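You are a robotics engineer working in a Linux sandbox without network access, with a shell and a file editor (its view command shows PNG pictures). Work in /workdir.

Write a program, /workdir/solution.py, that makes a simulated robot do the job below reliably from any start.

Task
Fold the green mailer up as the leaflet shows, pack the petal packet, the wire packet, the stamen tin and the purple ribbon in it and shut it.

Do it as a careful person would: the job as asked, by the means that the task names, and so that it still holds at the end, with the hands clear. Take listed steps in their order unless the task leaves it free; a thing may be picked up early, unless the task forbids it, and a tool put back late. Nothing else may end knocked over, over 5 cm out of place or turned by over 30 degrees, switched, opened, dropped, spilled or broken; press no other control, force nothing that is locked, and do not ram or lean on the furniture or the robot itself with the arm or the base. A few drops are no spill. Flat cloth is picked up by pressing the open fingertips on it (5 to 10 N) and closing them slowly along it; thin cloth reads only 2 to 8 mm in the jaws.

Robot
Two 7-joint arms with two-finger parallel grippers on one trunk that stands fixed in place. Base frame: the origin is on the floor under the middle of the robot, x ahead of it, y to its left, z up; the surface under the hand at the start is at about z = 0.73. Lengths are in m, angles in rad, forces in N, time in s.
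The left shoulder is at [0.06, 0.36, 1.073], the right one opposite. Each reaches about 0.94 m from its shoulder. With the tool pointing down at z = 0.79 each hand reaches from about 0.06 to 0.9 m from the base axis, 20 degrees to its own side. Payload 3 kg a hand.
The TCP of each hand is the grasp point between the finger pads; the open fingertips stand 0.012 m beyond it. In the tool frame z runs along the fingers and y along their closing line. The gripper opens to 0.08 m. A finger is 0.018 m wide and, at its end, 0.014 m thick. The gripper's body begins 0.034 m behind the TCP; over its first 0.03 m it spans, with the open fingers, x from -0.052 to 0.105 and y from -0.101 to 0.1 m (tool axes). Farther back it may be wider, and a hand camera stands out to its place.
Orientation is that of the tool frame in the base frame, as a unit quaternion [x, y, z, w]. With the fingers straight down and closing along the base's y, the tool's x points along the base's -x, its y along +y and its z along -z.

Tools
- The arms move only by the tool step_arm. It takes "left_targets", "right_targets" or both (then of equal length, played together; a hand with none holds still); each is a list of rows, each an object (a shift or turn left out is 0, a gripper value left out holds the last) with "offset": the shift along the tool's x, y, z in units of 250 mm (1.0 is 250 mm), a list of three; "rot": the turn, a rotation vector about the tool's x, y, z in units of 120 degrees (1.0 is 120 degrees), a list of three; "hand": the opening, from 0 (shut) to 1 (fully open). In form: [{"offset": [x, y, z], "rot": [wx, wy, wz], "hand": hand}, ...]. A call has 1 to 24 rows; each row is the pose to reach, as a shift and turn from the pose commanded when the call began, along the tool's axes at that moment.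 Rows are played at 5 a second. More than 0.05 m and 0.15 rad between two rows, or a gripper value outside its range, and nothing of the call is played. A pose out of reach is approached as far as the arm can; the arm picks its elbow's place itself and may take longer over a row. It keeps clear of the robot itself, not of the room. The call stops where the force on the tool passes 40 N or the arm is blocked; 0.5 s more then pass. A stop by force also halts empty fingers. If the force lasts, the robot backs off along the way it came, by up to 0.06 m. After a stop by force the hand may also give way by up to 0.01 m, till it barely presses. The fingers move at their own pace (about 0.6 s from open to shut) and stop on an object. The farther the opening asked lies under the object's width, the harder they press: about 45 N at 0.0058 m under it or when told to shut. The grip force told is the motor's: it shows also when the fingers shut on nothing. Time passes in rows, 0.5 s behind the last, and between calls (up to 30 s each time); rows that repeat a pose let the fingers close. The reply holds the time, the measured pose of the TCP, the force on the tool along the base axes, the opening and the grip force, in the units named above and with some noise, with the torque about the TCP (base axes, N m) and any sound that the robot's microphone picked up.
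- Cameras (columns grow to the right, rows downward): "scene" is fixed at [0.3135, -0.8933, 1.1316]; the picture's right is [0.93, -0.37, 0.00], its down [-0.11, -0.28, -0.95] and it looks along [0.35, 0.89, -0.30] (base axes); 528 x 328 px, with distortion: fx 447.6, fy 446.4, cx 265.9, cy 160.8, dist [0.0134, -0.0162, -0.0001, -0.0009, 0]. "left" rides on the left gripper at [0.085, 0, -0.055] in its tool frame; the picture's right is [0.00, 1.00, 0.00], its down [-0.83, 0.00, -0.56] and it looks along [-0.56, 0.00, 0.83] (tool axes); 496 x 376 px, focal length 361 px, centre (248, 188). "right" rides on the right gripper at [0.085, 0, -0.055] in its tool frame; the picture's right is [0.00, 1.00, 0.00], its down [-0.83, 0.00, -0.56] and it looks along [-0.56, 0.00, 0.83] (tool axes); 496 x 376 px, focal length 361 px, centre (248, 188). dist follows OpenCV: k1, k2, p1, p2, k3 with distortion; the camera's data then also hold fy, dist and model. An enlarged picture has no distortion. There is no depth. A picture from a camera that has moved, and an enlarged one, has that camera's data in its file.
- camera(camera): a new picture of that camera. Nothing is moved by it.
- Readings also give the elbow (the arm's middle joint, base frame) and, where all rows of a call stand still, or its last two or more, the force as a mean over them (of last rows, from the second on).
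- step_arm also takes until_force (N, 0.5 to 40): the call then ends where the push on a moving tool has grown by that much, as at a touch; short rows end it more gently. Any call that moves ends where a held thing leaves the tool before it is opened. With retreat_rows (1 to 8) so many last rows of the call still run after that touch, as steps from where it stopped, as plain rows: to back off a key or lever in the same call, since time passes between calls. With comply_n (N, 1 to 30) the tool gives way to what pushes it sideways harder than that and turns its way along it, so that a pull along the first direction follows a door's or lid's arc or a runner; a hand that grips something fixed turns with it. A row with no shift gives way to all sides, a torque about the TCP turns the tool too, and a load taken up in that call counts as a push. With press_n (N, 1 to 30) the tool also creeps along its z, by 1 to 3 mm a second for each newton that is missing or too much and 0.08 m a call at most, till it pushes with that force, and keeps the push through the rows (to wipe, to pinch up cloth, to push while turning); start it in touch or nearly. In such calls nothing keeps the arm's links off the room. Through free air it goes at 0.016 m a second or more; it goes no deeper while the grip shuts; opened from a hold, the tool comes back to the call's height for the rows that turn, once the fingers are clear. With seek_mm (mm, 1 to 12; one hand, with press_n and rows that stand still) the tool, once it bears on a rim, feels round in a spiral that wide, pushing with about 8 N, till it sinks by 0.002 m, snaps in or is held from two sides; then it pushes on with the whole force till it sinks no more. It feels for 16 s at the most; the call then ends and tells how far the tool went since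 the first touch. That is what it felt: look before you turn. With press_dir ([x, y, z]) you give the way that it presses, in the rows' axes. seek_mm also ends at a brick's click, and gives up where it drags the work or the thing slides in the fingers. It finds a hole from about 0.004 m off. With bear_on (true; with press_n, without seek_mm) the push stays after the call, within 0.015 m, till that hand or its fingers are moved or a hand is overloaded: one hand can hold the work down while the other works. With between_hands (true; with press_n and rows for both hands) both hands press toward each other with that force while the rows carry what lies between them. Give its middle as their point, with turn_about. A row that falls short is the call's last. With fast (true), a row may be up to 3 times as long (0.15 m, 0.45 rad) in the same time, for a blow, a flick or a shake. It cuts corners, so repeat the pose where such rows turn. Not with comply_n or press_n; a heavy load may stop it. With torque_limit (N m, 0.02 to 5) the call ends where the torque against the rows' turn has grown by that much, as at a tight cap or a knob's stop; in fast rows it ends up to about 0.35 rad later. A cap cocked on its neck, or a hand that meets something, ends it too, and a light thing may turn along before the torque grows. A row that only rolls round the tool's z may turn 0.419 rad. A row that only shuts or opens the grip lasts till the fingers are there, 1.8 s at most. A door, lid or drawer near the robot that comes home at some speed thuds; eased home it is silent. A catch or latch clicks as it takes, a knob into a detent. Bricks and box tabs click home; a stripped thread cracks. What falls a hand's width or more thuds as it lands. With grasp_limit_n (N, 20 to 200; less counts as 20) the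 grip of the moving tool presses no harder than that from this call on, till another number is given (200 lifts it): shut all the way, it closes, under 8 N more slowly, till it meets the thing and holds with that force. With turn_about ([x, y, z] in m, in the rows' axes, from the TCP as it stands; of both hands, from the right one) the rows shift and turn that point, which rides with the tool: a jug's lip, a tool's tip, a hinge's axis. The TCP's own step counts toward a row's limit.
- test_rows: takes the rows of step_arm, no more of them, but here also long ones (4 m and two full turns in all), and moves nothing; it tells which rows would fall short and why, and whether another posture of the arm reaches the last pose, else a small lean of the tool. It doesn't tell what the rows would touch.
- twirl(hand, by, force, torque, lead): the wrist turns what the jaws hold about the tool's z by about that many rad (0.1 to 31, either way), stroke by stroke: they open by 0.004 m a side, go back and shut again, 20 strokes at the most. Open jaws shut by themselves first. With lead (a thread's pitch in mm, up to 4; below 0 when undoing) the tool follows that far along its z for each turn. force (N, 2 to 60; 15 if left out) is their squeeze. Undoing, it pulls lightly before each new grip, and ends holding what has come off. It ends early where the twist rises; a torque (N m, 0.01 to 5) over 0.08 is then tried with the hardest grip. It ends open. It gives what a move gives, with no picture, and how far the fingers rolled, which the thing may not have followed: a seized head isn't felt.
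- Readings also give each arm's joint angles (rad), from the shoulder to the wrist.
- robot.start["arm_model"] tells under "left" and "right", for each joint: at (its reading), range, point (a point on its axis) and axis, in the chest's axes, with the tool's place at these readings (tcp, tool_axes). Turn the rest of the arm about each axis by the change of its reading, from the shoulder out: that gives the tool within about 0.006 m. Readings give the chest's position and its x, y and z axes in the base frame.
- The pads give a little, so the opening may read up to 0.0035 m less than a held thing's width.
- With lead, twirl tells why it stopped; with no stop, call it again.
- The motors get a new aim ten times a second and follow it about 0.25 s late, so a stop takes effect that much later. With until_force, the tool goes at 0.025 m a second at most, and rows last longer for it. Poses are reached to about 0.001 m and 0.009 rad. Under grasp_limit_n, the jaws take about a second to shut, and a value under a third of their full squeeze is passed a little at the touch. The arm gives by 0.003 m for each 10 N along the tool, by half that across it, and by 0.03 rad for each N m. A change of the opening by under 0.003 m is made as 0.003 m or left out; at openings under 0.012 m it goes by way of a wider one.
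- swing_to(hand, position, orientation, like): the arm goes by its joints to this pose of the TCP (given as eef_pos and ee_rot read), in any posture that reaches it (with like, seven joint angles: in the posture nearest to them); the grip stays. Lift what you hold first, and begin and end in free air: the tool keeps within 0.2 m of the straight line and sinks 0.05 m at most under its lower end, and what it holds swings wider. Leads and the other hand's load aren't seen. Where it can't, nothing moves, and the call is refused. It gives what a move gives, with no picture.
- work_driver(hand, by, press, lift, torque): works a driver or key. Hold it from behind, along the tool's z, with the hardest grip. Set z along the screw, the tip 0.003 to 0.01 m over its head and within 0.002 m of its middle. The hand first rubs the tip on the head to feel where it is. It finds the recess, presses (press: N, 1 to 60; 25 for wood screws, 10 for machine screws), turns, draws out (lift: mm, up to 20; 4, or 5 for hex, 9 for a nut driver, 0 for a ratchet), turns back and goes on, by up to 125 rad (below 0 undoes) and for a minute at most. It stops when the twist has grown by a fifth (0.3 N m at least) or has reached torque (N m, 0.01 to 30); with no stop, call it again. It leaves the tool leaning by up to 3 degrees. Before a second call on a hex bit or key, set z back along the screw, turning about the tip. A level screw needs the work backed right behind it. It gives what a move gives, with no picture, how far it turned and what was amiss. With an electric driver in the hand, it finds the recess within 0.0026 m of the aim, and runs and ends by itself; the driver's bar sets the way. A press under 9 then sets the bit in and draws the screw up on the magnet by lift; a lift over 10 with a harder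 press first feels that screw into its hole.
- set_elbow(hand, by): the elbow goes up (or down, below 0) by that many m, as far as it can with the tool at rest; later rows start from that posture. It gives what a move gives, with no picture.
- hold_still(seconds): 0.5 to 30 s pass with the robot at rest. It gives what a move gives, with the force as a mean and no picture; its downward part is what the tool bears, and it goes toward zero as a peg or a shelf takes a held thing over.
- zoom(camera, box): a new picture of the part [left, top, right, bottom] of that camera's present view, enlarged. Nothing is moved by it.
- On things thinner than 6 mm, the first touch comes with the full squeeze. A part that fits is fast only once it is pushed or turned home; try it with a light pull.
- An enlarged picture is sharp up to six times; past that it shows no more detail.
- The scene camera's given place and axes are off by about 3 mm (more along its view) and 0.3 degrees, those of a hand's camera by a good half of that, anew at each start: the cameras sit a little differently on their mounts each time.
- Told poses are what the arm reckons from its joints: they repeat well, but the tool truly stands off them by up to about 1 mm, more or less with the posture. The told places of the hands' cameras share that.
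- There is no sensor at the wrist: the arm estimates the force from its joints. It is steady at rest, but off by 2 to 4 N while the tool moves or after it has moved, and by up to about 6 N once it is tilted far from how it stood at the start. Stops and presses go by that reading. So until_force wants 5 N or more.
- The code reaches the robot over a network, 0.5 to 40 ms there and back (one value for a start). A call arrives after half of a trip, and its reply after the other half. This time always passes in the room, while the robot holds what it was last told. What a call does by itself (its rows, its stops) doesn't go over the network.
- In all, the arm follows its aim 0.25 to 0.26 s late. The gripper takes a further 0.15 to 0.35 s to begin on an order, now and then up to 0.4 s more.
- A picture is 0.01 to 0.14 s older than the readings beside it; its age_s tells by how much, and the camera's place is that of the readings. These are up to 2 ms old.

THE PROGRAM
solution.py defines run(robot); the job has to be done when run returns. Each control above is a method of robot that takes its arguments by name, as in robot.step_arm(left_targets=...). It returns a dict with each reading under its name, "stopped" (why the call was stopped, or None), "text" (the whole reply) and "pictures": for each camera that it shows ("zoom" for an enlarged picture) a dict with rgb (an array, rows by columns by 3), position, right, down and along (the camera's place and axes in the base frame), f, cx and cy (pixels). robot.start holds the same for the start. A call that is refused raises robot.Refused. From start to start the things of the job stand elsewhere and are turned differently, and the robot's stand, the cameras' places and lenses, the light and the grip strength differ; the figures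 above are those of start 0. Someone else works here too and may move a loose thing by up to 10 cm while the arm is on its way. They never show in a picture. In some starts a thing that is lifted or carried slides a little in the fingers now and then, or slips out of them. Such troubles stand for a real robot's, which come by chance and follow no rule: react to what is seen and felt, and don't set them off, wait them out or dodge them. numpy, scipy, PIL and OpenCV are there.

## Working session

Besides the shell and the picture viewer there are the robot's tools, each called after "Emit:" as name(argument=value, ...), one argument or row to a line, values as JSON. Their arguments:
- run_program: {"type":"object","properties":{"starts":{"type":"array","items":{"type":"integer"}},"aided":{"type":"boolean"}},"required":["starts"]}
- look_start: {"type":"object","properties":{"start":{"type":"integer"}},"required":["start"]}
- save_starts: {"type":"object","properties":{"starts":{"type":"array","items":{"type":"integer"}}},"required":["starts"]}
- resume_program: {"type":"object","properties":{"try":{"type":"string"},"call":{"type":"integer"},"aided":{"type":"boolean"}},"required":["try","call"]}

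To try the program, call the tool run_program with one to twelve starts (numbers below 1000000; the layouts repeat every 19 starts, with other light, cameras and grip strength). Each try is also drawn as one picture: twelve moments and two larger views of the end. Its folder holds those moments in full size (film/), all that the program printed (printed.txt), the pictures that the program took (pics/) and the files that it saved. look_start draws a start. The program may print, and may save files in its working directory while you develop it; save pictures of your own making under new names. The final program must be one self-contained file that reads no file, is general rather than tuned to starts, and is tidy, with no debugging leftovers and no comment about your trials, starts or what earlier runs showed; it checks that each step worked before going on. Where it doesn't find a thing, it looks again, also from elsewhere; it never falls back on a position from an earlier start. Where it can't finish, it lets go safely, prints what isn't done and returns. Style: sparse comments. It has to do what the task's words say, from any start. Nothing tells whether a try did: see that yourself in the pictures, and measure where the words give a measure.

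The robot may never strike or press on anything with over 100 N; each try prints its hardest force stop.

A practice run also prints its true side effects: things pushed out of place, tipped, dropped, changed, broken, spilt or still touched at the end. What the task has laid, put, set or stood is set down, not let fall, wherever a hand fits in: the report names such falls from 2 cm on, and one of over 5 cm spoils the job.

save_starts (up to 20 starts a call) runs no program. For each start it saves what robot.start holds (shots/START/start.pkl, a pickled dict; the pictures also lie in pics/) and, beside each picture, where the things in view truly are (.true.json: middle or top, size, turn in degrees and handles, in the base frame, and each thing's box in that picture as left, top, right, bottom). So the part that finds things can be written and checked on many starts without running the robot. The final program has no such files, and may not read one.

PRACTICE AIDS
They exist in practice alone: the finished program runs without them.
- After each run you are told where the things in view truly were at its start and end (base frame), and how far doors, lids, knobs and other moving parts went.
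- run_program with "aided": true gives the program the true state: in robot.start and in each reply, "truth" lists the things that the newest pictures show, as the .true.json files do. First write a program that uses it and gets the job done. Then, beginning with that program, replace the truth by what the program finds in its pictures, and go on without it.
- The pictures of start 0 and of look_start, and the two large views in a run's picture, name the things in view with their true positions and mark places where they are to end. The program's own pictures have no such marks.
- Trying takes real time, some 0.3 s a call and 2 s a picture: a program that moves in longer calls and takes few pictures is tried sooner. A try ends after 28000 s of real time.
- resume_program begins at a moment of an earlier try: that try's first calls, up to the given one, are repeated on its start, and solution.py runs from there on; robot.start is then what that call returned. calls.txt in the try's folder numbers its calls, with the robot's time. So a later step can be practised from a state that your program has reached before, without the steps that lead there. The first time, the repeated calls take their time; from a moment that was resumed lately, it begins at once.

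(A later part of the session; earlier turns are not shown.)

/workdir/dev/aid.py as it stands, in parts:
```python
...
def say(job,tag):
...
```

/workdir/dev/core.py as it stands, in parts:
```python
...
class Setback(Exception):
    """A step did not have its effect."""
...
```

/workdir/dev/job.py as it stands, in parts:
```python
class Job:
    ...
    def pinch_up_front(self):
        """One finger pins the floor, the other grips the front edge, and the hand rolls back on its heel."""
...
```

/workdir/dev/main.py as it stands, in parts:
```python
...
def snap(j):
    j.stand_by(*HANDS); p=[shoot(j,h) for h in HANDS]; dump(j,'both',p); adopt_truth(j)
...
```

```bash
cd /workdir; cat dev/eyes.py dev/aid.py dev/main.py dev/x4.py
```

```text
def flat_map():
    """Which panel lies at each mm of the flat blank."""
    index = np.full((600, 600), -1, np.int32)
    for i, panel in enumerate(PANELS.values()):
        cv2.fillPoly(index, [np.round(panel.outline[:, ::-1] + 300).astype(np.int32)], i)
    return index


FLAT = flat_map()


def panel_at(points):
    u, v = np.clip(points[..., :2] + 300.5, 0, 599).astype(int).T
    return FLAT[u, v]


def rim_samples():
    """Points along the panels' edges: panel, place, outward direction and whether the edge is a cut one."""
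    samples = []
    for i, panel in enumerate(PANELS.values()):
        for a, b in zip(panel.outline, np.roll(panel.outline, -1, 0)):
            length = np.linalg.norm(b - a)
            out = vec(b[1] - a[1], a[0] - b[0], 0) / length
            out *= np.sign(out[:2] @ (a - panel.outline.mean(0)))
            n = max(1, round(length / 6))
            samples += [(i, vec(*(a + (b - a) * t), 0), out) for t in (np.arange(n) + .5) / n]
    panel, point, out = map(np.array, zip(*samples))
    return panel, point, out, panel_at(point + 4 * out) < 0


RIM_PANEL, RIM_POINT, RIM_OUT, RIM_CUT = rim_samples()


class View:
    """A picture with its camera; mount is the camera's small shift and turn on its bracket."""

    def __init__(self, picture, mount=None):
        self.told = vec(*picture['position']) * 1e3, np.array([picture[k] for k in ('right', 'down', 'along')])
        self.f, self.centre = picture['f'], vec(picture['cx'], picture['cy']) - .5
        self.mount = np.zeros(6) if mount is None else mount
        rgb = cv2.GaussianBlur(picture['rgb'].astype(np.float32), (0, 0), .7)
        pixels = rgb[::4, ::4].reshape(-1, 3)
        grey = pixels[(pixels.min(1) > np.maximum(60, .72 * pixels.max(1))) & (pixels.max(1) < 250)]
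        if len(grey) > 200:
            rgb /= np.median(grey / grey.mean(1, keepdims=True), 0)
        self.rgb = rgb
        red, green, blue = cv2.split(rgb)
        self.tint = green - red
        self.green = np.clip((np.minimum(self.tint, 2 * (green - blue)) / (green + red + 12) - .05) / .07, 0, 1)

    def camera(self):
        position, axes = self.told
        return position + self.mount[:3] @ axes, Rotation.from_rotvec(self.mount[3:] / 573).as_matrix() @ axes

    def project(self, points):
        position, axes = self.camera()
        d = (points - position) @ axes.T
        return self.f * d[..., :2] / np.maximum(d[..., 2:], 1) + self.centre

    def on_level(self, pixels, z):
        position, axes = self.camera()
        rays = np.insert((pixels - self.centre) / self.f, 2, 1, -1) @ axes
        return position + rays * (z - position[2]) / np.minimum(rays[..., 2:], -1e-3)

    def within(self, pixels, margin=3):
        return ((pixels >= margin) & (pixels < vec(*self.green.shape[::-1]) - 1 - margin)).all(-1)


def sample(image, pixels):
    return ndimage.map_coordinates(image, np.moveaxis(pixels[..., ::-1], -1, 0), order=1, mode='nearest')


class Mailer:
    def __init__(self, origin, heading):
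        self.origin, self.heading = vec(*origin), heading
        self.folds = dict.fromkeys(list(PANELS)[1:], 0.)

    @property
    def axes(self):
        return turn(UP, self.heading)

    def frames(self):
        R, t = map(np.array, zip(*panel_frames(self.folds).values()))
        return self.axes @ R, self.origin + t @ self.axes.T

    def outline(self, view):
        """The edge points that show against something not green: panel, flat place, pixel and outward direction."""
        R, t = self.frames()
        eye, turned = view.camera()[0], R[RIM_PANEL]
        points = np.einsum('nij,nj->ni', turned, RIM_POINT) + t[RIM_PANEL]
        rays = (points - eye) / np.linalg.norm(points - eye, axis=1, keepdims=True)
        facing, out = (rays * turned[:, :, 2]).sum(1), np.einsum('nij,nj->ni', turned, RIM_OUT)
        lift = -np.sign(facing)[:, None] * CARD / 2
        points += lift * turned[:, :, 2]
        across = np.cross(np.cross(turned[:, :, 2], out), rays)
        across *= np.sign((across * out).sum(1, keepdims=True)) / (np.linalg.norm(across, axis=1, keepdims=True) + 1e-9)
        hidden, backed = np.zeros((2, len(points)), bool)
        for i in range(len(R)):
            a = (eye - t[i]) @ R[i]
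            for probe, flags, depth in ((points - across, hidden, 1), (points + 4 * across, backed, 9)):
                b = (probe - t[i]) @ R[i]
                s = a[2] / (a[2] - b[:, 2] + 1e-9)
                flags |= (s > 0) & (s < depth) & (panel_at(a + s[:, None] * (b - a)) == i) & (RIM_PANEL != i)
        pixels = view.project(points)
        brown = RIM_CUT & ((out * rays).sum(1) < -.55)
        keep = ~hidden & (~backed | brown) & (abs(facing) > .1) & view.within(pixels, 6)
        normals = (view.project(points + across) - pixels)[keep]
        return (RIM_PANEL[keep], (RIM_POINT + lift * UP)[keep], pixels[keep],
                normals / np.linalg.norm(normals, axis=1, keepdims=True))

    def agreement(self, views):
        """For each panel, how many edge points should show and how many of them do."""
        due, seen = np.zeros((2, len(PANELS)))
        for view in views:
            panel, _, pixels, normals = self.outline(view)
            hit = ~np.isnan(nearest_edge(view, pixels, normals, 2.5))
            due += np.bincount(panel, minlength=len(PANELS))
            seen += np.bincount(panel, hit, len(PANELS))
        return due, seen

    def search(self, views, reach, swing):
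        """Moves the model to where most of it lies on green."""
        R, t = self.frames()
        inner = (RIM_POINT - 7 * RIM_OUT)[::4]
        points = np.einsum('nij,nj->ni', R[RIM_PANEL[::4]], inner) + t[RIM_PANEL[::4]] - self.origin
        images = [cv2.GaussianBlur(view.green, (0, 0), 3) for view in views]
        best = vec(0, 0, 0)
        for reach, swing, step in ((reach, swing, 14), (15, 6, 3)):
            steps = np.arange(-reach, reach + 1, step)
            shifts = np.stack(np.meshgrid(steps + best[0], steps + best[1], [0]), -1).reshape(-1, 1, 3)
            scores = []
            for angle in np.arange(-swing, swing + 1, step * .4) + best[2]:
                score = 0
                for view, image in zip(views, images):
                    pixels = view.project(self.origin + shifts + points @ turn(UP, angle).T)
                    score += np.where(view.within(pixels), sample(image, pixels), .6).sum(1)
                scores.append((score.max(), *shifts[score.argmax(), 0, :2], angle))
            best = vec(*max(scores)[1:])
        self.origin, self.heading = self.origin + (*best[:2], 0), self.heading + best[2]

    def scan(self, views, name, angles):
        """Tries a fold at each of these angles and keeps the best; the present one wins a tie."""
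        expected, scores = self.folds[name], []
        for angle in angles:
            self.folds[name] = angle
            due, seen = self.agreement(views)
            scores.append(seen.sum() - .35 * due.sum() - .02 * abs(angle - expected))
        self.folds[name] = angles[int(np.argmax(ndimage.gaussian_filter1d(scores, .6)))]

    def fit(self, views, free=(), mounts=()):
        """Least squares on the edges, over the pose, the free folds and the given cameras' mounts."""
        first = np.r_[self.origin[:2], self.heading, [self.folds[name] for name in free], np.ravel(mounts)]
        centre, slack = first.copy(), np.full(len(first), 4.)
        centre[3 + len(free):], slack[3 + len(free):] = 0, .3

        def adopt(x):
            self.origin, self.heading = vec(*x[:2], self.origin[2]), x[2]
            self.folds.update(zip(free, x[3:]))
            for mount, values in zip(mounts, x[3 + len(free):].reshape(-1, 6)):
                mount[:] = values

        def misses(x):
            adopt(x)
            R, t = self.frames()
            return np.concatenate([
                ((view.project(np.einsum('nij,nj->ni', R[panel], flat) + t[panel]) - edges) * normals).sum(1)
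                for view, panel, flat, edges, normals in matches])

        x = first
        for reach in (10, 8, 6, 4, 3, 3):
            matches = []
            for view in views:
                panel, flat, pixels, normals = self.outline(view)
                offset = nearest_edge(view, pixels, normals, reach)
                ok = ~np.isnan(offset)
                matches.append((view, panel[ok], flat[ok], (pixels + offset[:, None] * normals)[ok], normals[ok]))
            miss = misses(x)
            slopes = np.array([misses(x + .01 * e) - miss for e in np.eye(len(x))]).T * 100
            weights = 1 / (1 + (miss / (.35 * reach)) ** 2)
            x = x - np.linalg.solve(slopes.T * weights @ slopes + np.diag(1 / slack ** 2),
                                    slopes.T * weights @ miss + (x - centre) / slack ** 2)
            adopt(x)


def nearest_edge(view, pixels, normals, reach):
    """How far out along each normal the green ends, or nan."""
    steps = np.arange(-reach - 2, reach + 2.1, .5)
    line = pixels[:, None] + steps[:, None] * normals[:, None]
    green, tint = sample(view.green, line), sample(view.tint, line)
    fall = tint[:, 2:-6] - tint[:, 6:-2]
    peak = (fall >= np.roll(fall, 1, 1)) & (fall >= np.roll(fall, -1, 1)) & (green[:, :-8] - green[:, 8:] > .5)
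    peak[:, [0, -1]] = False
    best = np.where(peak, abs(steps[4:-4]), 99).argmin(1).clip(1, fall.shape[1] - 2)
    rows = np.arange(len(best))
    a, b, c = (fall[rows, best + k] for k in (-1, 0, 1))
    return np.where(peak.any(1), steps[best + 4] + .25 * (a - c) / np.minimum(a - 2 * b + c, -1e-3), np.nan)


import pickle
TRUE={'front':'front wall','back':'back wall','lid':'lid','tuck':'tuck flap'}
for _s in HANDS:
    for _a,_b in(('front ear','front ear'),('back ear','back ear'),('wing','lid wing'),('outer','outer wall'),('top','wall top'),('inner','inner wall')): TRUE[_s+' '+_a]=_s+' '+_b
PIV={'front':(-56.5,0),'back':(56.5,0),'lid':(114.5,0),'tuck':(224,0)}
for _s,_g in zip(HANDS,(1,-1)):
    for _n,_p in(('front ear',(-86.2,92.5)),('back ear',(86.3,92.5)),('wing',(167.9,84.5)),('outer',(0,96)),('top',(0,154)),('inner',(0,160.5))): PIV[_s+' '+_n]=(_p[0],_p[1]*_g)
T={}; NCALL=[0]
_call=Arms.call
def _aided(self,control,**k):
    r=_call(self,control,**k); NCALL[0]+=1
    if r.get('truth') is not None:
        for t in T.values(): t['live']=False
        for t in r['truth']: T[t['name'].replace('green mailer ','')]=dict(t,live=True)
    return r
Arms.call=_aided
def true_folds(): return {n:T[m]['now'] for n,m in TRUE.items() if m in T}
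def chain(n): return n=='floor' or (T.get(TRUE[n],{}).get('live') and chain(PANELS[n].parent))
def true_pose():
    f=true_folds(); a=[(0,0)]; b=[T['green mailer']['centre'][:2]]
    for n,m in TRUE.items():
        if chain(n):
            a.append(on_panel(n,f,*PIV[n])[0][:2]); b.append(T[m]['pivot'][:2])
    a=np.array(a,float); b=np.array(b)*1e3; h=(T['green mailer']['yaw']+180)%180-90
    if len(a)>2:
        x=(a-a.mean(0))@[1,1j]; y=(b-b.mean(0))@[1,1j]; h1=np.degrees(np.angle((y*x.conj()).sum())); h=float(np.clip(h1,h-.5,h+.5))
    return b.mean(0)-turn(UP,h)[:2,:2]@a.mean(0),h
def zoom_on(job,X=(0,0,50),size=420):
    p=SCENE[0]; d=(job.box.origin+job.box.axes@vec(*X))/1e3-p['position']; z=d@p['along']
    x=p['f']*(d@p['right'])/z+p['cx']; y=p['f']*(d@p['down'])/z+p['cy']; w=min(p['f']*size/1e3/z/2,262)
    x=np.clip(x,w,528-w); y=np.clip(y,w*.62,328-w*.62)
    job.arms.call('zoom',camera='scene',box=[int(k) for k in(x-w,y-w*.62,x+w,y+w*.62)])
SCENE=[]; SEEN={}
def aided_look(job,*a,**k):
    if not SCENE:
        SCENE.append(job.arms.call('camera',camera='scene')['pictures']['scene'])
    else: zoom_on(job)
    c,h=true_pose()
    if job.box is None: job.box=Mailer((*c,730),h)
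    job.box.origin[:2]=c; job.box.heading=h; job.box.folds.update(true_folds()); say(job,'look')
def log(o,show=False):
    open('log.txt','a').write(o+'\n')
    if show or VERBOSE: print(o)
VERBOSE=False
def say(job,tag):
    r=job.arms.reply; o='[%d] %s t=%.0f'%(NCALL[0],tag,r['time_s'])
    for h in HANDS:
        if job.arms.aim[h].p[2]<TABLE+240:
            o+=' %s%s'%(h[0].upper(),(job.box.axes.T@job.arms.force(h)).round().astype(int).tolist())
            if r[h+'_finger_force']>2: o+='w%.1f/%dN'%(r[h+'_gripper_width']*1e3,r[h+'_finger_force'])
    if 'green mailer' in T:
        c,h=true_pose(); d=job.box.axes.T[:2,:2]@(c-job.box.origin[:2])
        o+=' off(%.1f,%.1f,%.1f)%s '%(*d,h-job.box.heading,' tilt%d'%T['green mailer']['tilt'] if T['green mailer']['tilt'] else '')
        o+=' '.join('%s=%.0f'%(''.join(w[0] for w in n.split()) if ' ' in n else n,a) for n,a in true_folds().items() if T[TRUE[n]]['live'] and abs(a-SEEN.get(n,0))>=1.5 and not SEEN.update({n:a}))
    log(o.replace(', ',','),tag.startswith('SETBACK'))
def heard(job): pass
STD=('time_s','left_','right_','left joints','right joints','chest ')
_call2=Arms.call
def _odd(self,control,**k):
    r=_call2(self,control,**k)
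    if control not in('camera','zoom'):
        for l in r.get('text','').split('\n'):
            if l.strip() and not l.startswith(STD): log('    > %d %s'%(NCALL[0],l[:190]))
    return r
Arms.call=_odd
def hand_zoom(job,hand,X,size):
    P=job.arms.pose(hand); X=job.box.origin+job.box.axes@vec(*X)
    d=P.R.T@(X-P.p)-vec(85,0,-55); z=d@vec(-.56,0,.83)
    x=361*d[1]/z+248; y=361*(d@vec(-.83,0,-.56))/z+188; w=min(361*size/z/2,246)
    x=np.clip(x,w,496-w); y=np.clip(y,w*.75,376-w*.75)
    job.arms.call('zoom',camera=hand,box=[int(k) for k in(x-w,y-w*.75,x+w,y+w*.75)])
def would(job,tag,**ways):
    t={}
    for role,way in ways.items():
        h=job.hand(role); p,R,_=job.arms.aim[h]
        t[h+'_targets']=[{'offset':(R.T@(r.p-p)/250).tolist(),'rot':(np.degrees(Rotation.from_matrix(R.T@r.R).as_rotvec())/120).tolist(),'hand':float(r.gap/80)} for r in map(job.to_base,way)]
    print('would',tag,job.arms.robot.test_rows(**t)['text'][:330].replace('\n',' '))
JOB=[]
_move=Arms.move
def _logged(self,ways,*a,**k):
    import sys
    f=sys._getframe(1); names=[]
    while f and len(names)<2:
        if f.f_code.co_name not in('go','_logged','<lambda>'): names.append(f.f_code.co_name)
        f=f.f_back
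    try: _move(self,ways,*a,**k)
    finally:
        if JOB and names[0] not in('stand_by',): say(JOB[0],'  '+names[0])
Arms.move=_logged
NS=[0]
def dump(job,tag,pics):
    NS[0]+=1; c,h=true_pose() if 'green mailer' in T else (None,None)
    pickle.dump(dict(tag=tag,pics=pics,pose=(c,h),folds=true_folds(),live={n:T[m]['live'] for n,m in TRUE.items() if m in T},
        things={n:t for n,t in T.items() if 'packet' in n or 'tin' in n or 'ribbon' in n},est=(job.box.origin.copy(),job.box.heading,dict(job.box.folds))),open('snap%02d.pkl'%NS[0],'wb'))
def shoot(job,h): return (h,job.arms.call('camera',camera=h)['pictures'][h])
def zshoot(job,h,X,size):
    P=job.arms.pose(h); X=job.box.origin+job.box.axes@job.flip()@vec(*X)
    d=P.R.T@(X-P.p)-vec(85,0,-55); z=d@vec(-.56,0,.83)
    x=361*d[1]/z+248; y=361*(d@vec(-.83,0,-.56))/z+188; w=min(361*size/z/2,246)
    x=np.clip(x,w,496-w); y=np.clip(y,w*.75,376-w*.75)
    return (h,job.arms.call('zoom',camera=h,box=[int(k) for k in(x-w,y-w*.75,x+w,y+w*.75)])['pictures']['zoom'])
def adopt_truth(job):
    c,h=true_pose(); job.box.origin[:2]=c; job.box.heading=h; job.box.folds.update(true_folds())
def run(robot):
    job=Job(robot); job.arms.call('camera',camera='scene'); adopt_truth(job); JOB.append(job)
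    try:
        for s in STEPS:
            if type(s)==str: job.side=s; continue
            s(job); say(job,'== '+s.__name__)
    except Setback as e:
        say(job,'SETBACK %s'%e)
        for h in HANDS+('scene',): shoot(job,h)
def snap(j):
    j.stand_by(*HANDS); p=[shoot(j,h) for h in HANDS]; dump(j,'both',p); adopt_truth(j)
def snap1(j):
    j.stand_by(j.side); p=[shoot(j,j.side),zshoot(j,j.side,(0,-100,40),240)]; dump(j,'one',p); j.box.folds.update(true_folds())
def calib(j):
    j.stand_by(*HANDS); p=[shoot(j,h) for h in HANDS]; o=j.box.origin
    far=o[0]>500
    end=place(o+((-110,0,260) if far else (190,0,300)),attitude(0 if far else 180),80,(0,0,0))
    j.arms.move({'right':[end]*3,'left':[place((520,220,1060),attitude(0),80,(0,0,0))]*3}); p+=[shoot(j,'right'),shoot(j,'left')]
    side=place((max(o[0]+40,440),o[1]-200,990),attitude(90),80,(0,0,0))
    j.arms.move({'right':[side]*3,'left':[place((max(o[0]-60,400),o[1]+200,990),attitude(-50),80,(0,0,0))]*3}); p+=[shoot(j,'right'),shoot(j,'left')]
    dump(j,'calib',p); adopt_truth(j)
def items(j):
    for n in('petal packet','wire packet','stamen tin','purple ribbon'):
        if n not in T: continue
        c=vec(*T[n]['centre'])*1e3; d=c-SHOULDERS['left']; az=np.degrees(np.arctan2(d[1],d[0]))
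        R=turn(UP,az)@attitude(0,-15); P=drawn_back(place(c+(0,0,-1),R,80),70)
        j.arms.move({'left':[shifted(P,0,0,60)]+[P]*3}); dump(j,n,[shoot(j,'left')])
PL={}
def plan(j):
    R,t=j.box.frames(); X=np.vstack([np.c_[p.outline,0*p.outline[:,0]]@R[i].T+t[i] for i,p in enumerate(PANELS.values())])
    x=max(512,X[:,0].min()+85); y=min(T[n]['centre'][1]*1e3 for n in T if 'packet' in n or 'tin' in n or 'ribbon' in n)
    PL['a']=vec(min(x,X[:,0].max()-283),np.clip(j.box.origin[1]-10,-250,-200),TABLE); PL['b']=vec(x,np.clip(y-300,-260,-220),TABLE); log(str(PL))
def hoist(j):
    j.side='right'; j.grip_front(min(j.box.folds['front'],85)); j.shift_box(PL['a']); j.crease_back(); j.release_front()
def shift(j):
    j.side='right'; j.grip_front(85); j.shift_box(PL['b']); j.go(hold=[j.on_front_wall(88)])
def side1(j): j.raise_side(220)
def side2(j): j.raise_side(97.5)
def grip(j): j.grip_front(88)
J=Job
def prep(j):
    j.side='right'; j.go(work=[place((-72,-250,130),attitude(45),80)],hold=[place((-72,200,150),attitude(-90),80)])
    j.side='left'; j.grip_front(89,24,v=36,lean=41)
def handover(j):
    j.side='right'; j.steady_box(); say(j,'steady'); j.side='left'; j.release_front(24); j.side='right'
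def off(j):
    j.let_up('hold'); j.go(hold=[shifted(j.aim('hold'),0,60,40)]); j.arms.wait(10)
```

```bash
cd /workdir; cat >> dev/main.py <<'EOF'
def pinch(j):
    for k in range(6):
        try: j.pinch_up_front()
        except Setback as e: say(j,'SETBACK in pinch %s'%e)
        snap(j)
        if j.box.folds['front']>=11: return
    raise Setback('no pinch')
EOF
dev/b "calib,plan,pinch,J.overfold_front,snap,hoist,snap,J.overfold_front,snap,J.overfold_back,snap,shift,snap1,J.fold_back_ear,J.fold_front_ear,snap1,J.release_front,snap,'left',grip,J.fold_back_ear,snap1,J.fold_front_ear,snap1,side1,J.lock_side,snap1,J.release_front,snap,'right',grip,side2,J.lock_side,J.release_front,snap,items"; cat dev/poses.json | head -c 1500
```

```text
[[0.52205, -0.16111, 3.31057], [0.5453, -0.1674, 18.43637], [0.44687, -0.16706, -29.82723], [0.58984, -0.28985, -14.68921], [0.55498, -0.10078, -8.38347], [0.38789, -0.14871, -17.3505], [0.36425, -0.17899, 9.43248], [0.49309, -0.23102, -19.58199], [0.51711, -0.17325, -14.38963], [0.54369, -0.23787, 7.41539], [0.48194, -0.21605, 33.66344], [0.58082, -0.25876, -34.95244], [0.41115, -0.26107, -18.51221], [0.41973, -0.12033, -0.37282], [0.39489, -0.20098, 15.40132], [0.49577, -0.22467, 15.95309], [0.53644, -0.18719, 4.00344], [0.51143, -0.17294, -17.71128], [0.42797, -0.24292, 25.15468]]
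```

Emit:
run_program(
  starts=[3,6,10],
  aided=true,
)

```text
start 3: the program ran to its end; ended at 311 s after 155 calls; force stops 0; side effects: parcel front is still touched; parcel left side is still touched; parcel left inner is still touched; parcel left roll is still touched; picture: runs/064_start3/film.png
truly, at the start (base frame, m): green mailer middle [0.59, -0.29, 0.731], turned -105.0 degrees; petal packet middle [0.742, 0.116, 0.745], turned -96.0 degrees; green mailer inside top [0.594, -0.291, 0.733], turned -105.0 degrees; wire packet middle [0.657, 0.125, 0.744], turned -96.0 degrees; stamen tin middle [0.755, 0.256, 0.745], turned 174.0 degrees; purple ribbon middle [0.671, 0.264, 0.745], turned -6.0 degrees; green mailer front wall middle [0.507, -0.268, 0.731], turned to 0.0 degrees (shut 90.0, open 0.0); green mailer left outer wall middle [0.621, -0.169, 0.731], turned to -0.0 degrees (shut 90.0, open 0.0); green mailer left front ear middle [0.538, -0.155, 0.731], turned to -0.0 degrees (shut 90.0, open 0.0); green mailer back wall middle [0.673, -0.311, 0.731], turned to -0.0 degrees (shut 90.0, open 0.0); green mailer left wall top middle [0.63, -0.137, 0.731], turned to 0.0 degrees (shut 90.0, open 0.0); green mailer left back ear middle [0.701, -0.198, 0.731], turned to 0.0 degrees (shut 90.0, open 0.0); green mailer right outer wall middle [0.558, -0.411, 0.731], turned to -0.0 degrees (shut 90.0, open 0.0); green mailer right front ear middle [0.479, -0.382, 0.731], turned to -0.0 degrees (shut 90.0, open 0.0); green mailer left inner wall middle [0.638, -0.107, 0.731], turned to 0.0 degrees (shut 90.0, open 0.0); green mailer right back ear middle [0.642, -0.425, 0.731], turned to 0.0 degrees (shut 90.0, open 0.0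)
truly, at the end (base frame, m): green mailer middle [0.538, -0.22, 0.733], turned -90.0 degrees; petal packet middle [0.742, 0.116, 0.745], turned -96.0 degrees; green mailer inside top [0.542, -0.22, 0.734], turned -90.0 degrees; wire packet middle [0.657, 0.125, 0.744], turned -96.0 degrees; stamen tin middle [0.755, 0.256, 0.745], turned 174.0 degrees; purple ribbon middle [0.671, 0.264, 0.745], turned -6.0 degrees; green mailer left outer wall middle [0.537, -0.125, 0.762], turned to 89.8 degrees (shut 90.0, open 0.0); green mailer left inner wall middle [0.537, -0.132, 0.764], turned to 108.5 degrees (shut 90.0, open 0.0); green mailer left front ear middle [0.505, -0.128, 0.76], turned to 89.5 degrees (shut 90.0, open 0.0); green mailer left wall top middle [0.536, -0.128, 0.792], turned to 69.7 degrees (shut 90.0, open 0.0); green mailer right front ear middle [0.505, -0.315, 0.76], turned to 86.3 degrees (shut 90.0, open 0.0); green mailer front wall middle [0.48, -0.221, 0.76], turned to 89.2 degrees (shut 90.0, open 0.0); green mailer left back ear middle [0.613, -0.106, 0.757], turned to -29.4 degrees (shut 90.0, open 0.0); green mailer right outer wall middle [0.538, -0.345, 0.733], turned to 0.8 degrees (shut 90.0, open 0.0); green mailer right back ear middle [0.579, -0.312, 0.767], turned to 91.0 degrees (shut 90.0, open 0.0); green mailer back wall middle [0.603, -0.22, 0.762], turned to 72.0 degrees (shut 90.0, open 0.0)
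truly, parts that move: green mailer front wall turns from 90 (shut) to 0 (open) degrees: 0 at the start, -3.8 to 142 on the way, 89.2 at the end; green mailer left outer wall turns from 90 (shut) to 0 (open) degrees: -0 at the start, -0 to 90 on the way, 89.8 at the end; green mailer left front ear turns from 90 (shut) to 0 (open) degrees: -0 at the start, -15.7 to 147.7 on the way, 89.5 at the end; green mailer back wall turns from 90 (shut) to 0 (open) degrees: -0 at the start, -0 to 154 on the way, 72 at the end; green mailer left wall top turns from 90 (shut) to 0 (open) degrees: 0 at the start, -0.5 to 84.9 on the way, 69.7 at the end; green mailer left back ear turns from 90 (shut) to 0 (open) degrees: 0 at the start, -50.5 to 0.3 on the way, -29.4 at the end; green mailer right outer wall turns from 90 (shut) to 0 (open) degrees: -0 at the start, -0 to 5.2 on the way, 0.8 at the end; green mailer right front ear turns from 90 (shut) to 0 (open) degrees: -0 at the start, -15.7 to 147.6 on the way, 86.3 at the end
[152] SETBACK the tabs did not click t=311 L[1,-2,23]w10.6/2N R[0,3,1]w2.9/43N off(-0.9,0.5,0.3) tilt1

start 6: the program ran to its end; ended at 132 s after 71 calls; force stops 1, the hardest at 40 N; side effects: none; picture: runs/064_start6/film.png
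truly, at the start (base frame, m): green mailer middle [0.364, -0.179, 0.731], turned -81.0 degrees; petal packet middle [0.659, 0.26, 0.745], turned -79.0 degrees; green mailer inside top [0.368, -0.178, 0.733], turned -81.0 degrees; wire packet middle [0.576, 0.243, 0.744], turned -79.0 degrees; stamen tin middle [0.631, 0.398, 0.745], turned -169.0 degrees; purple ribbon middle [0.548, 0.381, 0.745], turned 11.0 degrees; parts board middle [0.608, 0.311, 0.733], turned -169.0 degrees; green mailer left back ear middle [0.428, -0.049, 0.731], turned to 0.0 degrees (shut 90.0, open 0.0); green mailer left outer wall middle [0.344, -0.056, 0.731], turned to -0.0 degrees (shut 90.0, open 0.0); green mailer left wall top middle [0.338, -0.024, 0.731], turned to 0.0 degrees (shut 90.0, open 0.0); green mailer left inner wall middle [0.333, 0.008, 0.731], turned to 0.0 degrees (shut 90.0, open 0.0); green mailer left lid wing middle [0.515, -0.046, 0.731], turned to 0.0 degrees (shut 90.0, open 0.0); green mailer back wall middle [0.449, -0.165, 0.731], turned to -0.0 degrees (shut 90.0, open 0.0); green mailer left front ear middle [0.262, -0.077, 0.731], turned to -0.0 degrees (shut 90.0, open 0.0); green mailer lid middle [0.531, -0.151, 0.731], turned to -0.0 degrees (shut 90.0, open 0.0); green mailer front wall middle [0.28, -0.193, 0.731], turned to 0.0 degrees (shut 90.0, open 0.0)
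truly, at the end (base frame, m): green mailer middle [0.363, -0.2, 0.733], turned -91.0 degrees; petal packet middle [0.659, 0.26, 0.745], turned -79.0 degrees; green mailer inside top [0.367, -0.2, 0.734], turned -91.0 degrees; wire packet middle [0.576, 0.243, 0.744], turned -79.0 degrees; stamen tin middle [0.631, 0.398, 0.745], turned -169.0 degrees; purple ribbon middle [0.548, 0.381, 0.745], turned 11.0 degrees; green mailer left front ear middle [0.283, -0.082, 0.747], turned to -6.7 degrees (shut 90.0, open 0.0); green mailer right lid wing middle [0.488, -0.307, 0.821], turned to 0.6 degrees (shut 90.0, open 0.0); green mailer left lid wing middle [0.49, -0.095, 0.821], turned to 0.1 degrees (shut 90.0, open 0.0); green mailer front wall middle [0.283, -0.199, 0.75], turned to 33.9 degrees (shut 90.0, open 0.0); green mailer left outer wall middle [0.364, -0.075, 0.733], turned to 0.1 degrees (shut 90.0, open 0.0); green mailer left wall top middle [0.364, -0.042, 0.733], turned to -0.2 degrees (shut 90.0, open 0.0); green mailer left back ear middle [0.437, -0.083, 0.753], turned to 0.1 degrees (shut 90.0, open 0.0); green mailer left inner wall middle [0.364, -0.011, 0.733], turned to -0.1 degrees (shut 90.0, open 0.0); green mailer lid middle [0.489, -0.201, 0.821], turned to 0.5 degrees (shut 90.0, open 0.0); green mailer tuck flap middle [0.538, -0.201, 0.884], turned to 0.1 degrees (shut 90.0, open 0.0)
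truly, parts that move: green mailer left back ear turns from 90 (shut) to 0 (open) degrees: 0 at the start, 0 to 0.1 on the way, 0.1 at the end; green mailer left outer wall turns from 90 (shut) to 0 (open) degrees: -0 at the start, -0 to 0.6 on the way, 0.1 at the end; green mailer left wall top turns from 90 (shut) to 0 (open) degrees: 0 at the start, -0.2 to 0 on the way, -0.2 at the end; green mailer left inner wall turns from 90 (shut) to 0 (open) degrees: 0 at the start, -0.1 to 0 on the way, -0.1 at the end; green mailer left lid wing turns from 90 (shut) to 0 (open) degrees: 0 at the start, 0 to 0.1 on the way, 0.1 at the end; green mailer back wall turns from 90 (shut) to 0 (open) degrees: -0 at the start, -0 to 106.5 on the way, 53 at the end; green mailer left front ear turns from 90 (shut) to 0 (open) degrees: -0 at the start, -21.4 to -0 on the way, -6.7 at the end; green mailer lid turns from 90 (shut) to 0 (open) degrees: -0 at the start, -0 to 0.9 on the way, 0.5 at the end
[35] SETBACK in pinch a hand was stopped: stopped in row 2 (left hand): the force on the tool passed its limit at 40 N (the readings t=60 L[0,0,0] off(7.2,0.1,-0.6) 
[68] SETBACK the left hand fell short t=132 off(-0.2,0.1,-0.5) tilt1

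start 10: the program ran to its end; ended at 113 s after 62 calls; force stops 0; side effects: parcel is still touched; parcel front is still touched; parcel right side is still touched; picture: runs/064_start10/film.png
truly, at the start (base frame, m): green mailer middle [0.482, -0.216, 0.731], turned -56.0 degrees; petal packet middle [0.577, 0.074, 0.745], turned 171.0 degrees; green mailer inside top [0.485, -0.214, 0.733], turned -56.0 degrees; wire packet middle [0.59, 0.158, 0.744], turned 171.0 degrees; stamen tin middle [0.716, 0.052, 0.745], turned 81.0 degrees; purple ribbon middle [0.729, 0.136, 0.745], turned -99.0 degrees; green mailer right outer wall middle [0.551, -0.32, 0.731], turned to -0.0 degrees (shut 90.0, open 0.0); parts board middle [0.643, 0.104, 0.733], turned 81.0 degrees; green mailer right front ear middle [0.477, -0.36, 0.731], turned to -0.0 degrees (shut 90.0, open 0.0); green mailer right wall top middle [0.569, -0.347, 0.731], turned to 0.0 degrees (shut 90.0, open 0.0); green mailer right inner wall middle [0.587, -0.373, 0.731], turned to 0.0 degrees (shut 90.0, open 0.0); green mailer front wall middle [0.411, -0.263, 0.731], turned to 0.0 degrees (shut 90.0, open 0.0); green mailer right back ear middle [0.617, -0.267, 0.731], turned to 0.0 degrees (shut 90.0, open 0.0); green mailer back wall middle [0.553, -0.168, 0.731], turned to -0.0 degrees (shut 90.0, open 0.0); green mailer left lid wing middle [0.565, -0.033, 0.731], turned to 0.0 degrees (shut 90.0, open 0.0); green mailer right lid wing middle [0.682, -0.209, 0.731], turned to 0.0 degrees (shut 90.0, open 0.0)
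truly, at the end (base frame, m): green mailer middle [0.49, -0.202, 0.731], turned -58.0 degrees; petal packet middle [0.577, 0.074, 0.745], turned 171.0 degrees; green mailer inside top [0.493, -0.2, 0.733], turned -58.0 degrees; wire packet middle [0.59, 0.158, 0.744], turned 171.0 degrees; stamen tin middle [0.716, 0.052, 0.745], turned 81.0 degrees; purple ribbon middle [0.729, 0.136, 0.745], turned -99.0 degrees; green mailer left front ear middle [0.387, -0.128, 0.758], turned to 0.0 degrees (shut 90.0, open 0.0); green mailer right outer wall middle [0.556, -0.309, 0.731], turned to 0.0 degrees (shut 90.0, open 0.0); green mailer front wall middle [0.449, -0.228, 0.759], turned to 107.5 degrees (shut 90.0, open 0.0); green mailer right front ear middle [0.511, -0.327, 0.758], turned to 1.0 degrees (shut 90.0, open 0.0); green mailer back wall middle [0.563, -0.157, 0.731], turned to 0.0 degrees (shut 90.0, open 0.0); green mailer right back ear middle [0.623, -0.258, 0.732], turned to 0.1 degrees (shut 90.0, open 0.0); green mailer left outer wall middle [0.424, -0.096, 0.732], turned to 0.6 degrees (shut 90.0, open 0.0); green mailer left wall top middle [0.407, -0.068, 0.732], turned to -0.2 degrees (shut 90.0, open 0.0); green mailer right inner wall middle [0.589, -0.363, 0.732], turned to 0.0 degrees (shut 90.0, open 0.0); green mailer left inner wall middle [0.391, -0.041, 0.732], turned to -0.2 degrees (shut 90.0, open 0.0)
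truly, parts that move: green mailer right outer wall turns from 90 (shut) to 0 (open) degrees: -0 at the start, -0 to 0.3 on the way, 0 at the end; green mailer right front ear turns from 90 (shut) to 0 (open) degrees: -0 at the start, -0 to 1.1 on the way, 1 at the end; green mailer right wall top turns from 90 (shut) to 0 (open) degrees: 0 at the start, 0 to 0 on the way, 0 at the end; green mailer right inner wall turns from 90 (shut) to 0 (open) degrees: 0 at the start, 0 to 0 on the way, 0 at the end; green mailer front wall turns from 90 (shut) to 0 (open) degrees: 0 at the start, 0 to 107.5 on the way, 107.5 at the end; green mailer right back ear turns from 90 (shut) to 0 (open) degrees: 0 at the start, 0 to 0.1 on the way, 0.1 at the end; green mailer back wall turns from 90 (shut) to 0 (open) degrees: -0 at the start, -0 to -0 on the way, 0 at the end; green mailer left lid wing turns from 90 (shut) to 0 (open) degrees: 0 at the start, 0 to 0 on the way, 0 at the end
[59] SETBACK the left hand fell short t=113 L[-4,1,2] R[2,2,20] off(1.2,0.3,-0.5)
```

```bash
cd /workdir; grep -v '^    >' runs/064_start3/log.txt | cut -c1-170 | awk '/==|SETBACK|fold_back_ear|overfold|crease/' | head -80; echo; grep -v '^    >' runs/064_start6/log.txt | cut -c1-170 | tail -48
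```

```text
[10] == calib t=10 off(0.0,0.0,0.0) 
[10] == plan t=10 off(0.0,0.0,0.0) 
[24] == pinch t=36 off(0.0,0.0,0.0) 
[25]   overfold_front t=39 L[-2,0,1] off(0.1,0.0,-0.0) 
[31]   overfold_front t=48 L[0,1,1] R[-2,0,21] off(-0.0,0.0,-0.1) 
[32]   overfold_front t=52 L[-8,4,9] R[2,0,18] off(3.2,0.1,-1.4) front=140 lfe=-9 rfe=-9
[34]   overfold_front t=59 L[0,0,-1] R[2,-1,18] off(3.2,0.0,-1.5) front=82 lfe=-0 rfe=-0
[35] == overfold_front t=60 L[-1,0,-1] R[-1,0,-1] off(2.9,-0.1,-1.4) 
[38] == snap t=65 off(0.0,0.0,0.0) 
[48]   crease_back t=85 L[-3,1,3]w2.9/44N R[2,1,21]w0.0/33N off(99.4,0.3,-1.5) tilt106 front=-4 back=105 lid=2
[50]   crease_back t=96 L[-1,2,0]w2.9/44N R[3,1,20]w0.0/33N off(38.3,0.2,-0.5) tilt59 front=23 back=58
[53]   crease_back t=103 L[0,2,0]w2.9/43N off(0.1,-0.7,0.1) front=65 back=52
[55] == hoist t=105 L[0,-1,-2] off(1.9,0.2,-0.6) 
[58] == snap t=108 off(0.0,0.0,0.0) 
[59]   overfold_front t=111 L[-1,1,0] off(0.4,0.1,0.1) 
[64]   overfold_front t=118 L[0,1,0] R[0,1,18] off(0.4,0.1,0.0) 
[65]   overfold_front t=122 L[-9,3,8] R[1,1,17] off(2.3,0.4,-0.9) front=140 lfe=-9 rfe=-9
[67]   overfold_front t=130 L[0,1,0] R[1,1,17] off(2.7,0.1,-1.0) front=82 lfe=-3 rfe=-3
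[68] == overfold_front t=131 L[0,1,1] R[0,0,-1] off(2.2,0.1,-1.0) 
[71] == snap t=135 off(0.0,0.0,0.0) 
[77]   overfold_back t=144 L[-1,-1,18] R[-1,0,1]w0.0/33N off(0.3,0.4,0.4) 
[79]   overfold_back t=152 L[0,-1,18] R[9,-3,24]w0.0/33N off(-1.2,0.4,0.1) back=144 lbe=-11 rbe=-11
[81]   overfold_back t=165 L[0,-1,18] off(-1.2,0.5,0.2) front=80 back=90 lbe=-23
[82] == overfold_back t=166 L[-1,0,-2] off(-1.3,0.6,0.1) 
[85] == snap t=169 off(0.0,0.0,0.0) rbe=-23
[89] == shift t=177 L[0,1,0]w2.9/44N off(-0.3,-0.8,0.0) 
[92] == snap1 t=178 L[-1,1,0]w2.9/44N off(-0.0,-0.8,0.1) 
[93]   fold_back_ear t=180 L[0,1,0]w2.9/44N R[0,0,1]w0.0/33N off(-0.2,-0.6,-0.0) back=84 rbe=-20
[95]   fold_back_ear t=188 L[0,0,-1]w2.9/44N R[1,-1,1] off(0.6,-0.1,0.3) back=82 rbe=157
[97]   fold_back_ear t=197 L[1,-1,-1]w2.9/44N R[1,0,1] off(-0.0,-0.8,-0.2) back=79 rbe=91
[97] == fold_back_ear t=197 L[1,-1,-1]w2.9/44N R[1,0,1] off(-0.0,-0.8,-0.2) 
[101] == fold_front_ear t=211 L[0,0,0]w2.9/44N R[1,0,0] off(-0.0,-0.6,0.1) 
[104] == snap1 t=215 L[0,0,-1]w2.9/44N off(0.0,-0.6,0.2) 
[106] == release_front t=217 L[0,0,0] off(0.3,-0.6,0.3) 
[109] == snap t=220 off(0.0,0.0,0.0) 
[111] == grip t=224 R[-1,0,0]w2.9/43N off(-0.2,-0.1,0.2) 
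[112]   fold_back_ear t=227 L[-1,0,0] R[0,0,1]w2.9/44N off(-0.3,-0.4,0.3) 
[114]   fold_back_ear t=234 L[0,0,-1] R[-1,0,0]w2.9/44N off(-0.2,-0.5,0.3) 
[116]   fold_back_ear t=244 L[-1,0,-3] R[0,0,1]w2.9/43N off(-0.3,-0.4,0.3) 
[116] == fold_back_ear t=244 L[-1,0,-3] R[0,0,1]w2.9/43N off(-0.3,-0.4,0.3) 
[119] == snap1 t=247 R[-1,1,2]w2.9/44N off(-0.2,-0.3,0.3) back=80
[123] == fold_front_ear t=262 L[0,1,-1] R[0,-1,1]w2.9/44N off(-0.3,-0.4,0.2) 
[126] == snap1 t=266 R[0,0,1]w2.9/44N off(-0.2,-0.2,0.4) 
[131] == side1 t=277 L[-1,2,0]w0.0/34N R[0,-1,0]w2.9/43N off(0.7,-1.1,-0.3) 
[152] SETBACK the tabs did not click t=311 L[1,-2,23]w10.6/2N R[0,3,1]w2.9/43N off(-0.9,0.5,0.3) tilt1 

[12]   press t=14 L[1,-1,0] off(-0.1,-0.1,-0.1) 
[13]   press t=14 L[0,-1,-1] off(-0.1,-0.1,-0.1) 
[14]   press t=15 L[1,-1,3] off(-0.1,-0.1,-0.1) 
[15]   press t=16 L[1,-1,5] off(-0.1,-0.1,-0.1) 
[16]   pinch_up_front t=18 L[-1,0,-1] off(1.7,-0.7,-0.2) 
[17]   pinch_up_front t=21 L[0,1,25] off(1.7,-0.7,-0.2) 
[18]   pinch_up_front t=23 L[-4,1,25]w61.4/9N off(1.8,-0.7,-0.2) 
[19]   pinch_up_front t=28 L[-7,-3,22] off(4.5,-0.6,-0.2) front=6
[21]   pinch_up_front t=34 L[0,1,0] off(5.8,1.7,-0.4) 
[25]   pinch_up_front t=40 L[0,1,-1] off(-0.1,0.2,0.0) 
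[26]   press t=40 L[0,0,-1] off(-0.1,0.2,0.0) 
[27]   press t=41 L[0,0,0] off(-0.1,0.2,0.0) 
[28]   press t=42 L[0,-1,1] off(-0.0,0.4,-0.0) 
[29]   press t=43 L[1,-2,4] off(-0.6,0.7,-0.1) 
[30]   pinch_up_front t=45 L[-1,0,-1] off(2.6,-0.4,-0.2) 
[31]   pinch_up_front t=48 L[-3,2,27] off(2.7,-0.1,-0.2) 
[32]   pinch_up_front t=50 L[-3,2,27]w62.2/12N off(2.7,-0.1,-0.2) 
[33]   pinch_up_front t=54 L[-7,-2,25]w55.1/9N off(2.8,-0.1,-0.2) front=40
[35]   pinch_up_front t=60 L[0,0,0] off(7.2,0.1,-0.6) front=19
[35] SETBACK in pinch a hand was stopped: stopped in row 2 (left hand): the force on the tool passed its limit at 40 N (the readings t=60 L[0,0,0] off(7.2,0.1,-0.6) 
[38] == pinch t=62 off(0.0,0.0,0.0) 
[39]   overfold_front t=66 L[-1,-1,0] off(0.1,-0.0,0.0) 
[40]   pin t=69 L[-1,-2,0] R[0,0,1] off(0.1,-0.1,0.0) 
[41]   pin t=70 L[0,-1,0] R[1,0,1] off(0.1,-0.0,-0.0) 
[42]   press t=71 L[0,-1,-1] R[1,3,15] off(0.1,-0.0,-0.0) 
[43]   press t=72 L[0,-1,-1] R[-1,2,21] off(0.1,-0.0,-0.0) 
[44]   overfold_front t=73 L[-1,-1,1] R[-1,3,21] off(0.1,-0.0,-0.0) 
[45]   overfold_front t=77 L[-8,2,10] R[3,0,20] off(1.3,-0.1,-0.5) front=141 lfe=-11 rfe=-11
[47]   overfold_front t=85 L[-2,-1,-1] R[2,-1,20] off(1.1,-0.1,-0.4) front=83 lfe=-8 rfe=-8
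[48]   let_up t=86 L[-1,-1,-1] R[2,-1,-1] off(0.9,-0.2,-0.4) 
[48] == overfold_front t=86 L[-1,-1,-1] R[2,-1,-1] off(0.9,-0.2,-0.4) 
[51] == snap t=90 off(0.0,0.0,0.0) 
[52]   grip_front t=93 L[-1,-2,1] off(0.0,-0.1,-0.0) 
[53]   grip_front t=94 L[-1,-2,1]w3.0/32N off(-1.4,-0.6,-0.5) 
[54]   shift_box t=96 L[1,-2,0]w3.0/31N off(-1.2,-0.2,0.0) front=85
[55]   pin t=100 L[1,-2,0]w3.0/31N R[2,-1,2]w0.0/23N off(-1.3,-0.5,-0.1) 
[56]   pin t=101 L[0,-1,0]w3.0/32N R[2,1,2]w0.0/23N off(-1.4,-0.5,-0.1) 
[57]   press t=102 L[1,-2,0]w3.0/32N R[1,2,10]w0.0/24N off(-1.2,-0.8,-0.1) 
[58]   press t=103 L[1,-2,0]w3.0/32N R[4,3,19]w0.0/24N off(-1.2,-0.8,-0.1) 
[59]   press t=104 L[2,-2,0]w3.0/32N R[6,4,21]w0.0/23N off(-1.2,-0.8,-0.1) 
[60]   crease_back t=108 L[-4,-1,3]w3.0/31N R[5,2,22]w0.0/24N off(99.1,-0.4,-1.5) tilt107 front=-3 back=106
[62]   crease_back t=118 L[0,0,-1]w3.0/31N R[5,3,22]w0.0/23N off(37.9,0.3,-1.5) tilt59 front=23 back=58
[63]   let_up t=120 L[0,-2,-1]w3.0/31N R[2,0,0]w0.0/24N off(38.9,-0.8,-0.5) tilt60 
[65]   crease_back t=127 L[2,-2,0]w3.0/32N off(-0.5,-0.7,0.2) front=65 back=53
[66]   release_front t=128 L[2,-2,0] off(1.1,-0.8,-0.1) tilt4 front=36
[67]   release_front t=129 L[1,-2,-1] off(-0.1,0.2,-0.5) tilt1 front=34
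[67] == hoist t=129 L[1,-2,-1] off(-0.1,0.2,-0.5) tilt1 
[68] SETBACK the left hand fell short t=132 off(-0.2,0.1,-0.5) tilt1 
```

```bash
cd /workdir; cat runs/064_start10/log.txt | cut -c1-200 | tail -50
```

```text
[5]   calib t=7 off(-0.1,0.1,0.1) 
[8]   calib t=10 off(-0.2,-0.0,0.0) 
[10] == calib t=10 off(0.0,0.0,0.0) 
{'a': array([ 464.28963067, -226.14285714,  730.        ]), 'b': array([ 512., -248.,  730.])}
[10] == plan t=10 off(0.0,0.0,0.0) 
[11]   pinch_up_front t=13 L[1,-1,2] off(0.1,0.0,0.1) 
[12]   press t=14 L[0,-2,2] off(0.1,0.0,0.1) 
[13]   press t=14 L[1,-2,2] off(0.1,0.0,0.1) 
[14]   press t=15 L[0,-3,3] off(0.1,0.0,0.1) 
[15]   press t=16 L[0,-3,7] off(0.1,0.0,0.1) 
[16]   pinch_up_front t=18 L[0,-1,1] off(2.8,-0.2,0.1) 
[17]   pinch_up_front t=21 L[-1,-1,22] off(2.8,-0.2,0.1) 
[18]   pinch_up_front t=26 L[-2,0,24]w62.7/9N off(2.7,-0.4,0.0) 
[19]   pinch_up_front t=30 L[-4,-4,21] off(3.8,0.0,-0.1) 
[21]   pinch_up_front t=37 L[1,-1,2] off(4.6,2.1,-0.4) 
[25]   pinch_up_front t=43 L[-1,-2,2] off(-0.0,0.0,-0.1) 
[26]   press t=43 L[-2,-2,2] off(-0.0,0.0,-0.1) 
[27]   press t=44 L[-1,-1,3] off(-0.0,0.0,-0.1) 
[28]   press t=45 L[0,0,5] off(-0.0,0.0,-0.1) 
[29]   press t=46 L[-1,-2,6] off(0.0,0.1,-0.1) 
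[30]   pinch_up_front t=48 L[0,-1,2] off(3.1,-0.6,-0.1) 
[31]   pinch_up_front t=50 L[0,0,24] off(3.3,-0.4,-0.1) 
[32]   pinch_up_front t=56 L[-1,-1,24]w63.4/12N off(3.2,-0.3,-0.1) 
[33]   pinch_up_front t=60 L[-2,-3,21] off(4.0,0.0,-0.3) 
[35]   pinch_up_front t=66 L[0,0,1] off(4.6,2.0,-0.5) 
[39]   pinch_up_front t=72 L[1,0,2] off(0.0,-0.1,-0.1) 
[40]   press t=73 L[0,0,2] off(0.0,-0.1,-0.1) 
[41]   press t=74 L[1,0,2] off(0.0,-0.1,-0.1) 
[42]   press t=74 L[1,-1,5] off(0.0,-0.1,-0.1) 
[43]   press t=75 L[0,0,8] off(0.0,-0.1,-0.1) 
[44]   pinch_up_front t=78 L[-1,-1,1] off(3.3,0.1,-0.2) 
[45]   pinch_up_front t=80 L[0,2,23] off(3.4,0.3,-0.3) 
[46]   pinch_up_front t=86 L[-1,-1,22]w62.5/10N off(3.1,0.0,-0.3) 
[47]   pinch_up_front t=90 L[-6,-4,24]w56.5/9N off(3.7,0.2,-0.4) front=34
[49]   pinch_up_front t=96 L[0,0,1] off(3.8,2.5,-0.7) front=14
[52] == pinch t=99 off(0.0,0.0,0.0) 
[53]   overfold_front t=102 L[0,0,3] off(-0.1,-0.1,-0.0) 
[54]   pin t=105 L[0,-1,2] R[-1,-1,0] off(-0.1,-0.0,0.0) 
[55]   pin t=106 L[0,-2,2] R[1,-1,1] off(-0.1,-0.0,0.0) 
[56]   press t=107 L[0,-1,2] R[1,1,9] off(-0.1,-0.0,0.0) 
[57]   press t=108 L[0,-1,2] R[-2,1,20] off(-0.1,-0.0,0.0) 
[58]   overfold_front t=109 L[1,0,2] R[-2,1,21] off(-0.1,-0.0,0.0) 
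    > 59 left hand out of reach, approached as far as the arm can: row 14 (row 14: the arm would meet the other arm; short by 0.008 m and 0.0 rad)
[59]   overfold_front t=113 L[-4,1,2] R[2,2,20] off(1.2,0.3,-0.5) front=107
[59] SETBACK the left hand fell short t=113 L[-4,1,2] R[2,2,20] off(1.2,0.3,-0.5) 
```

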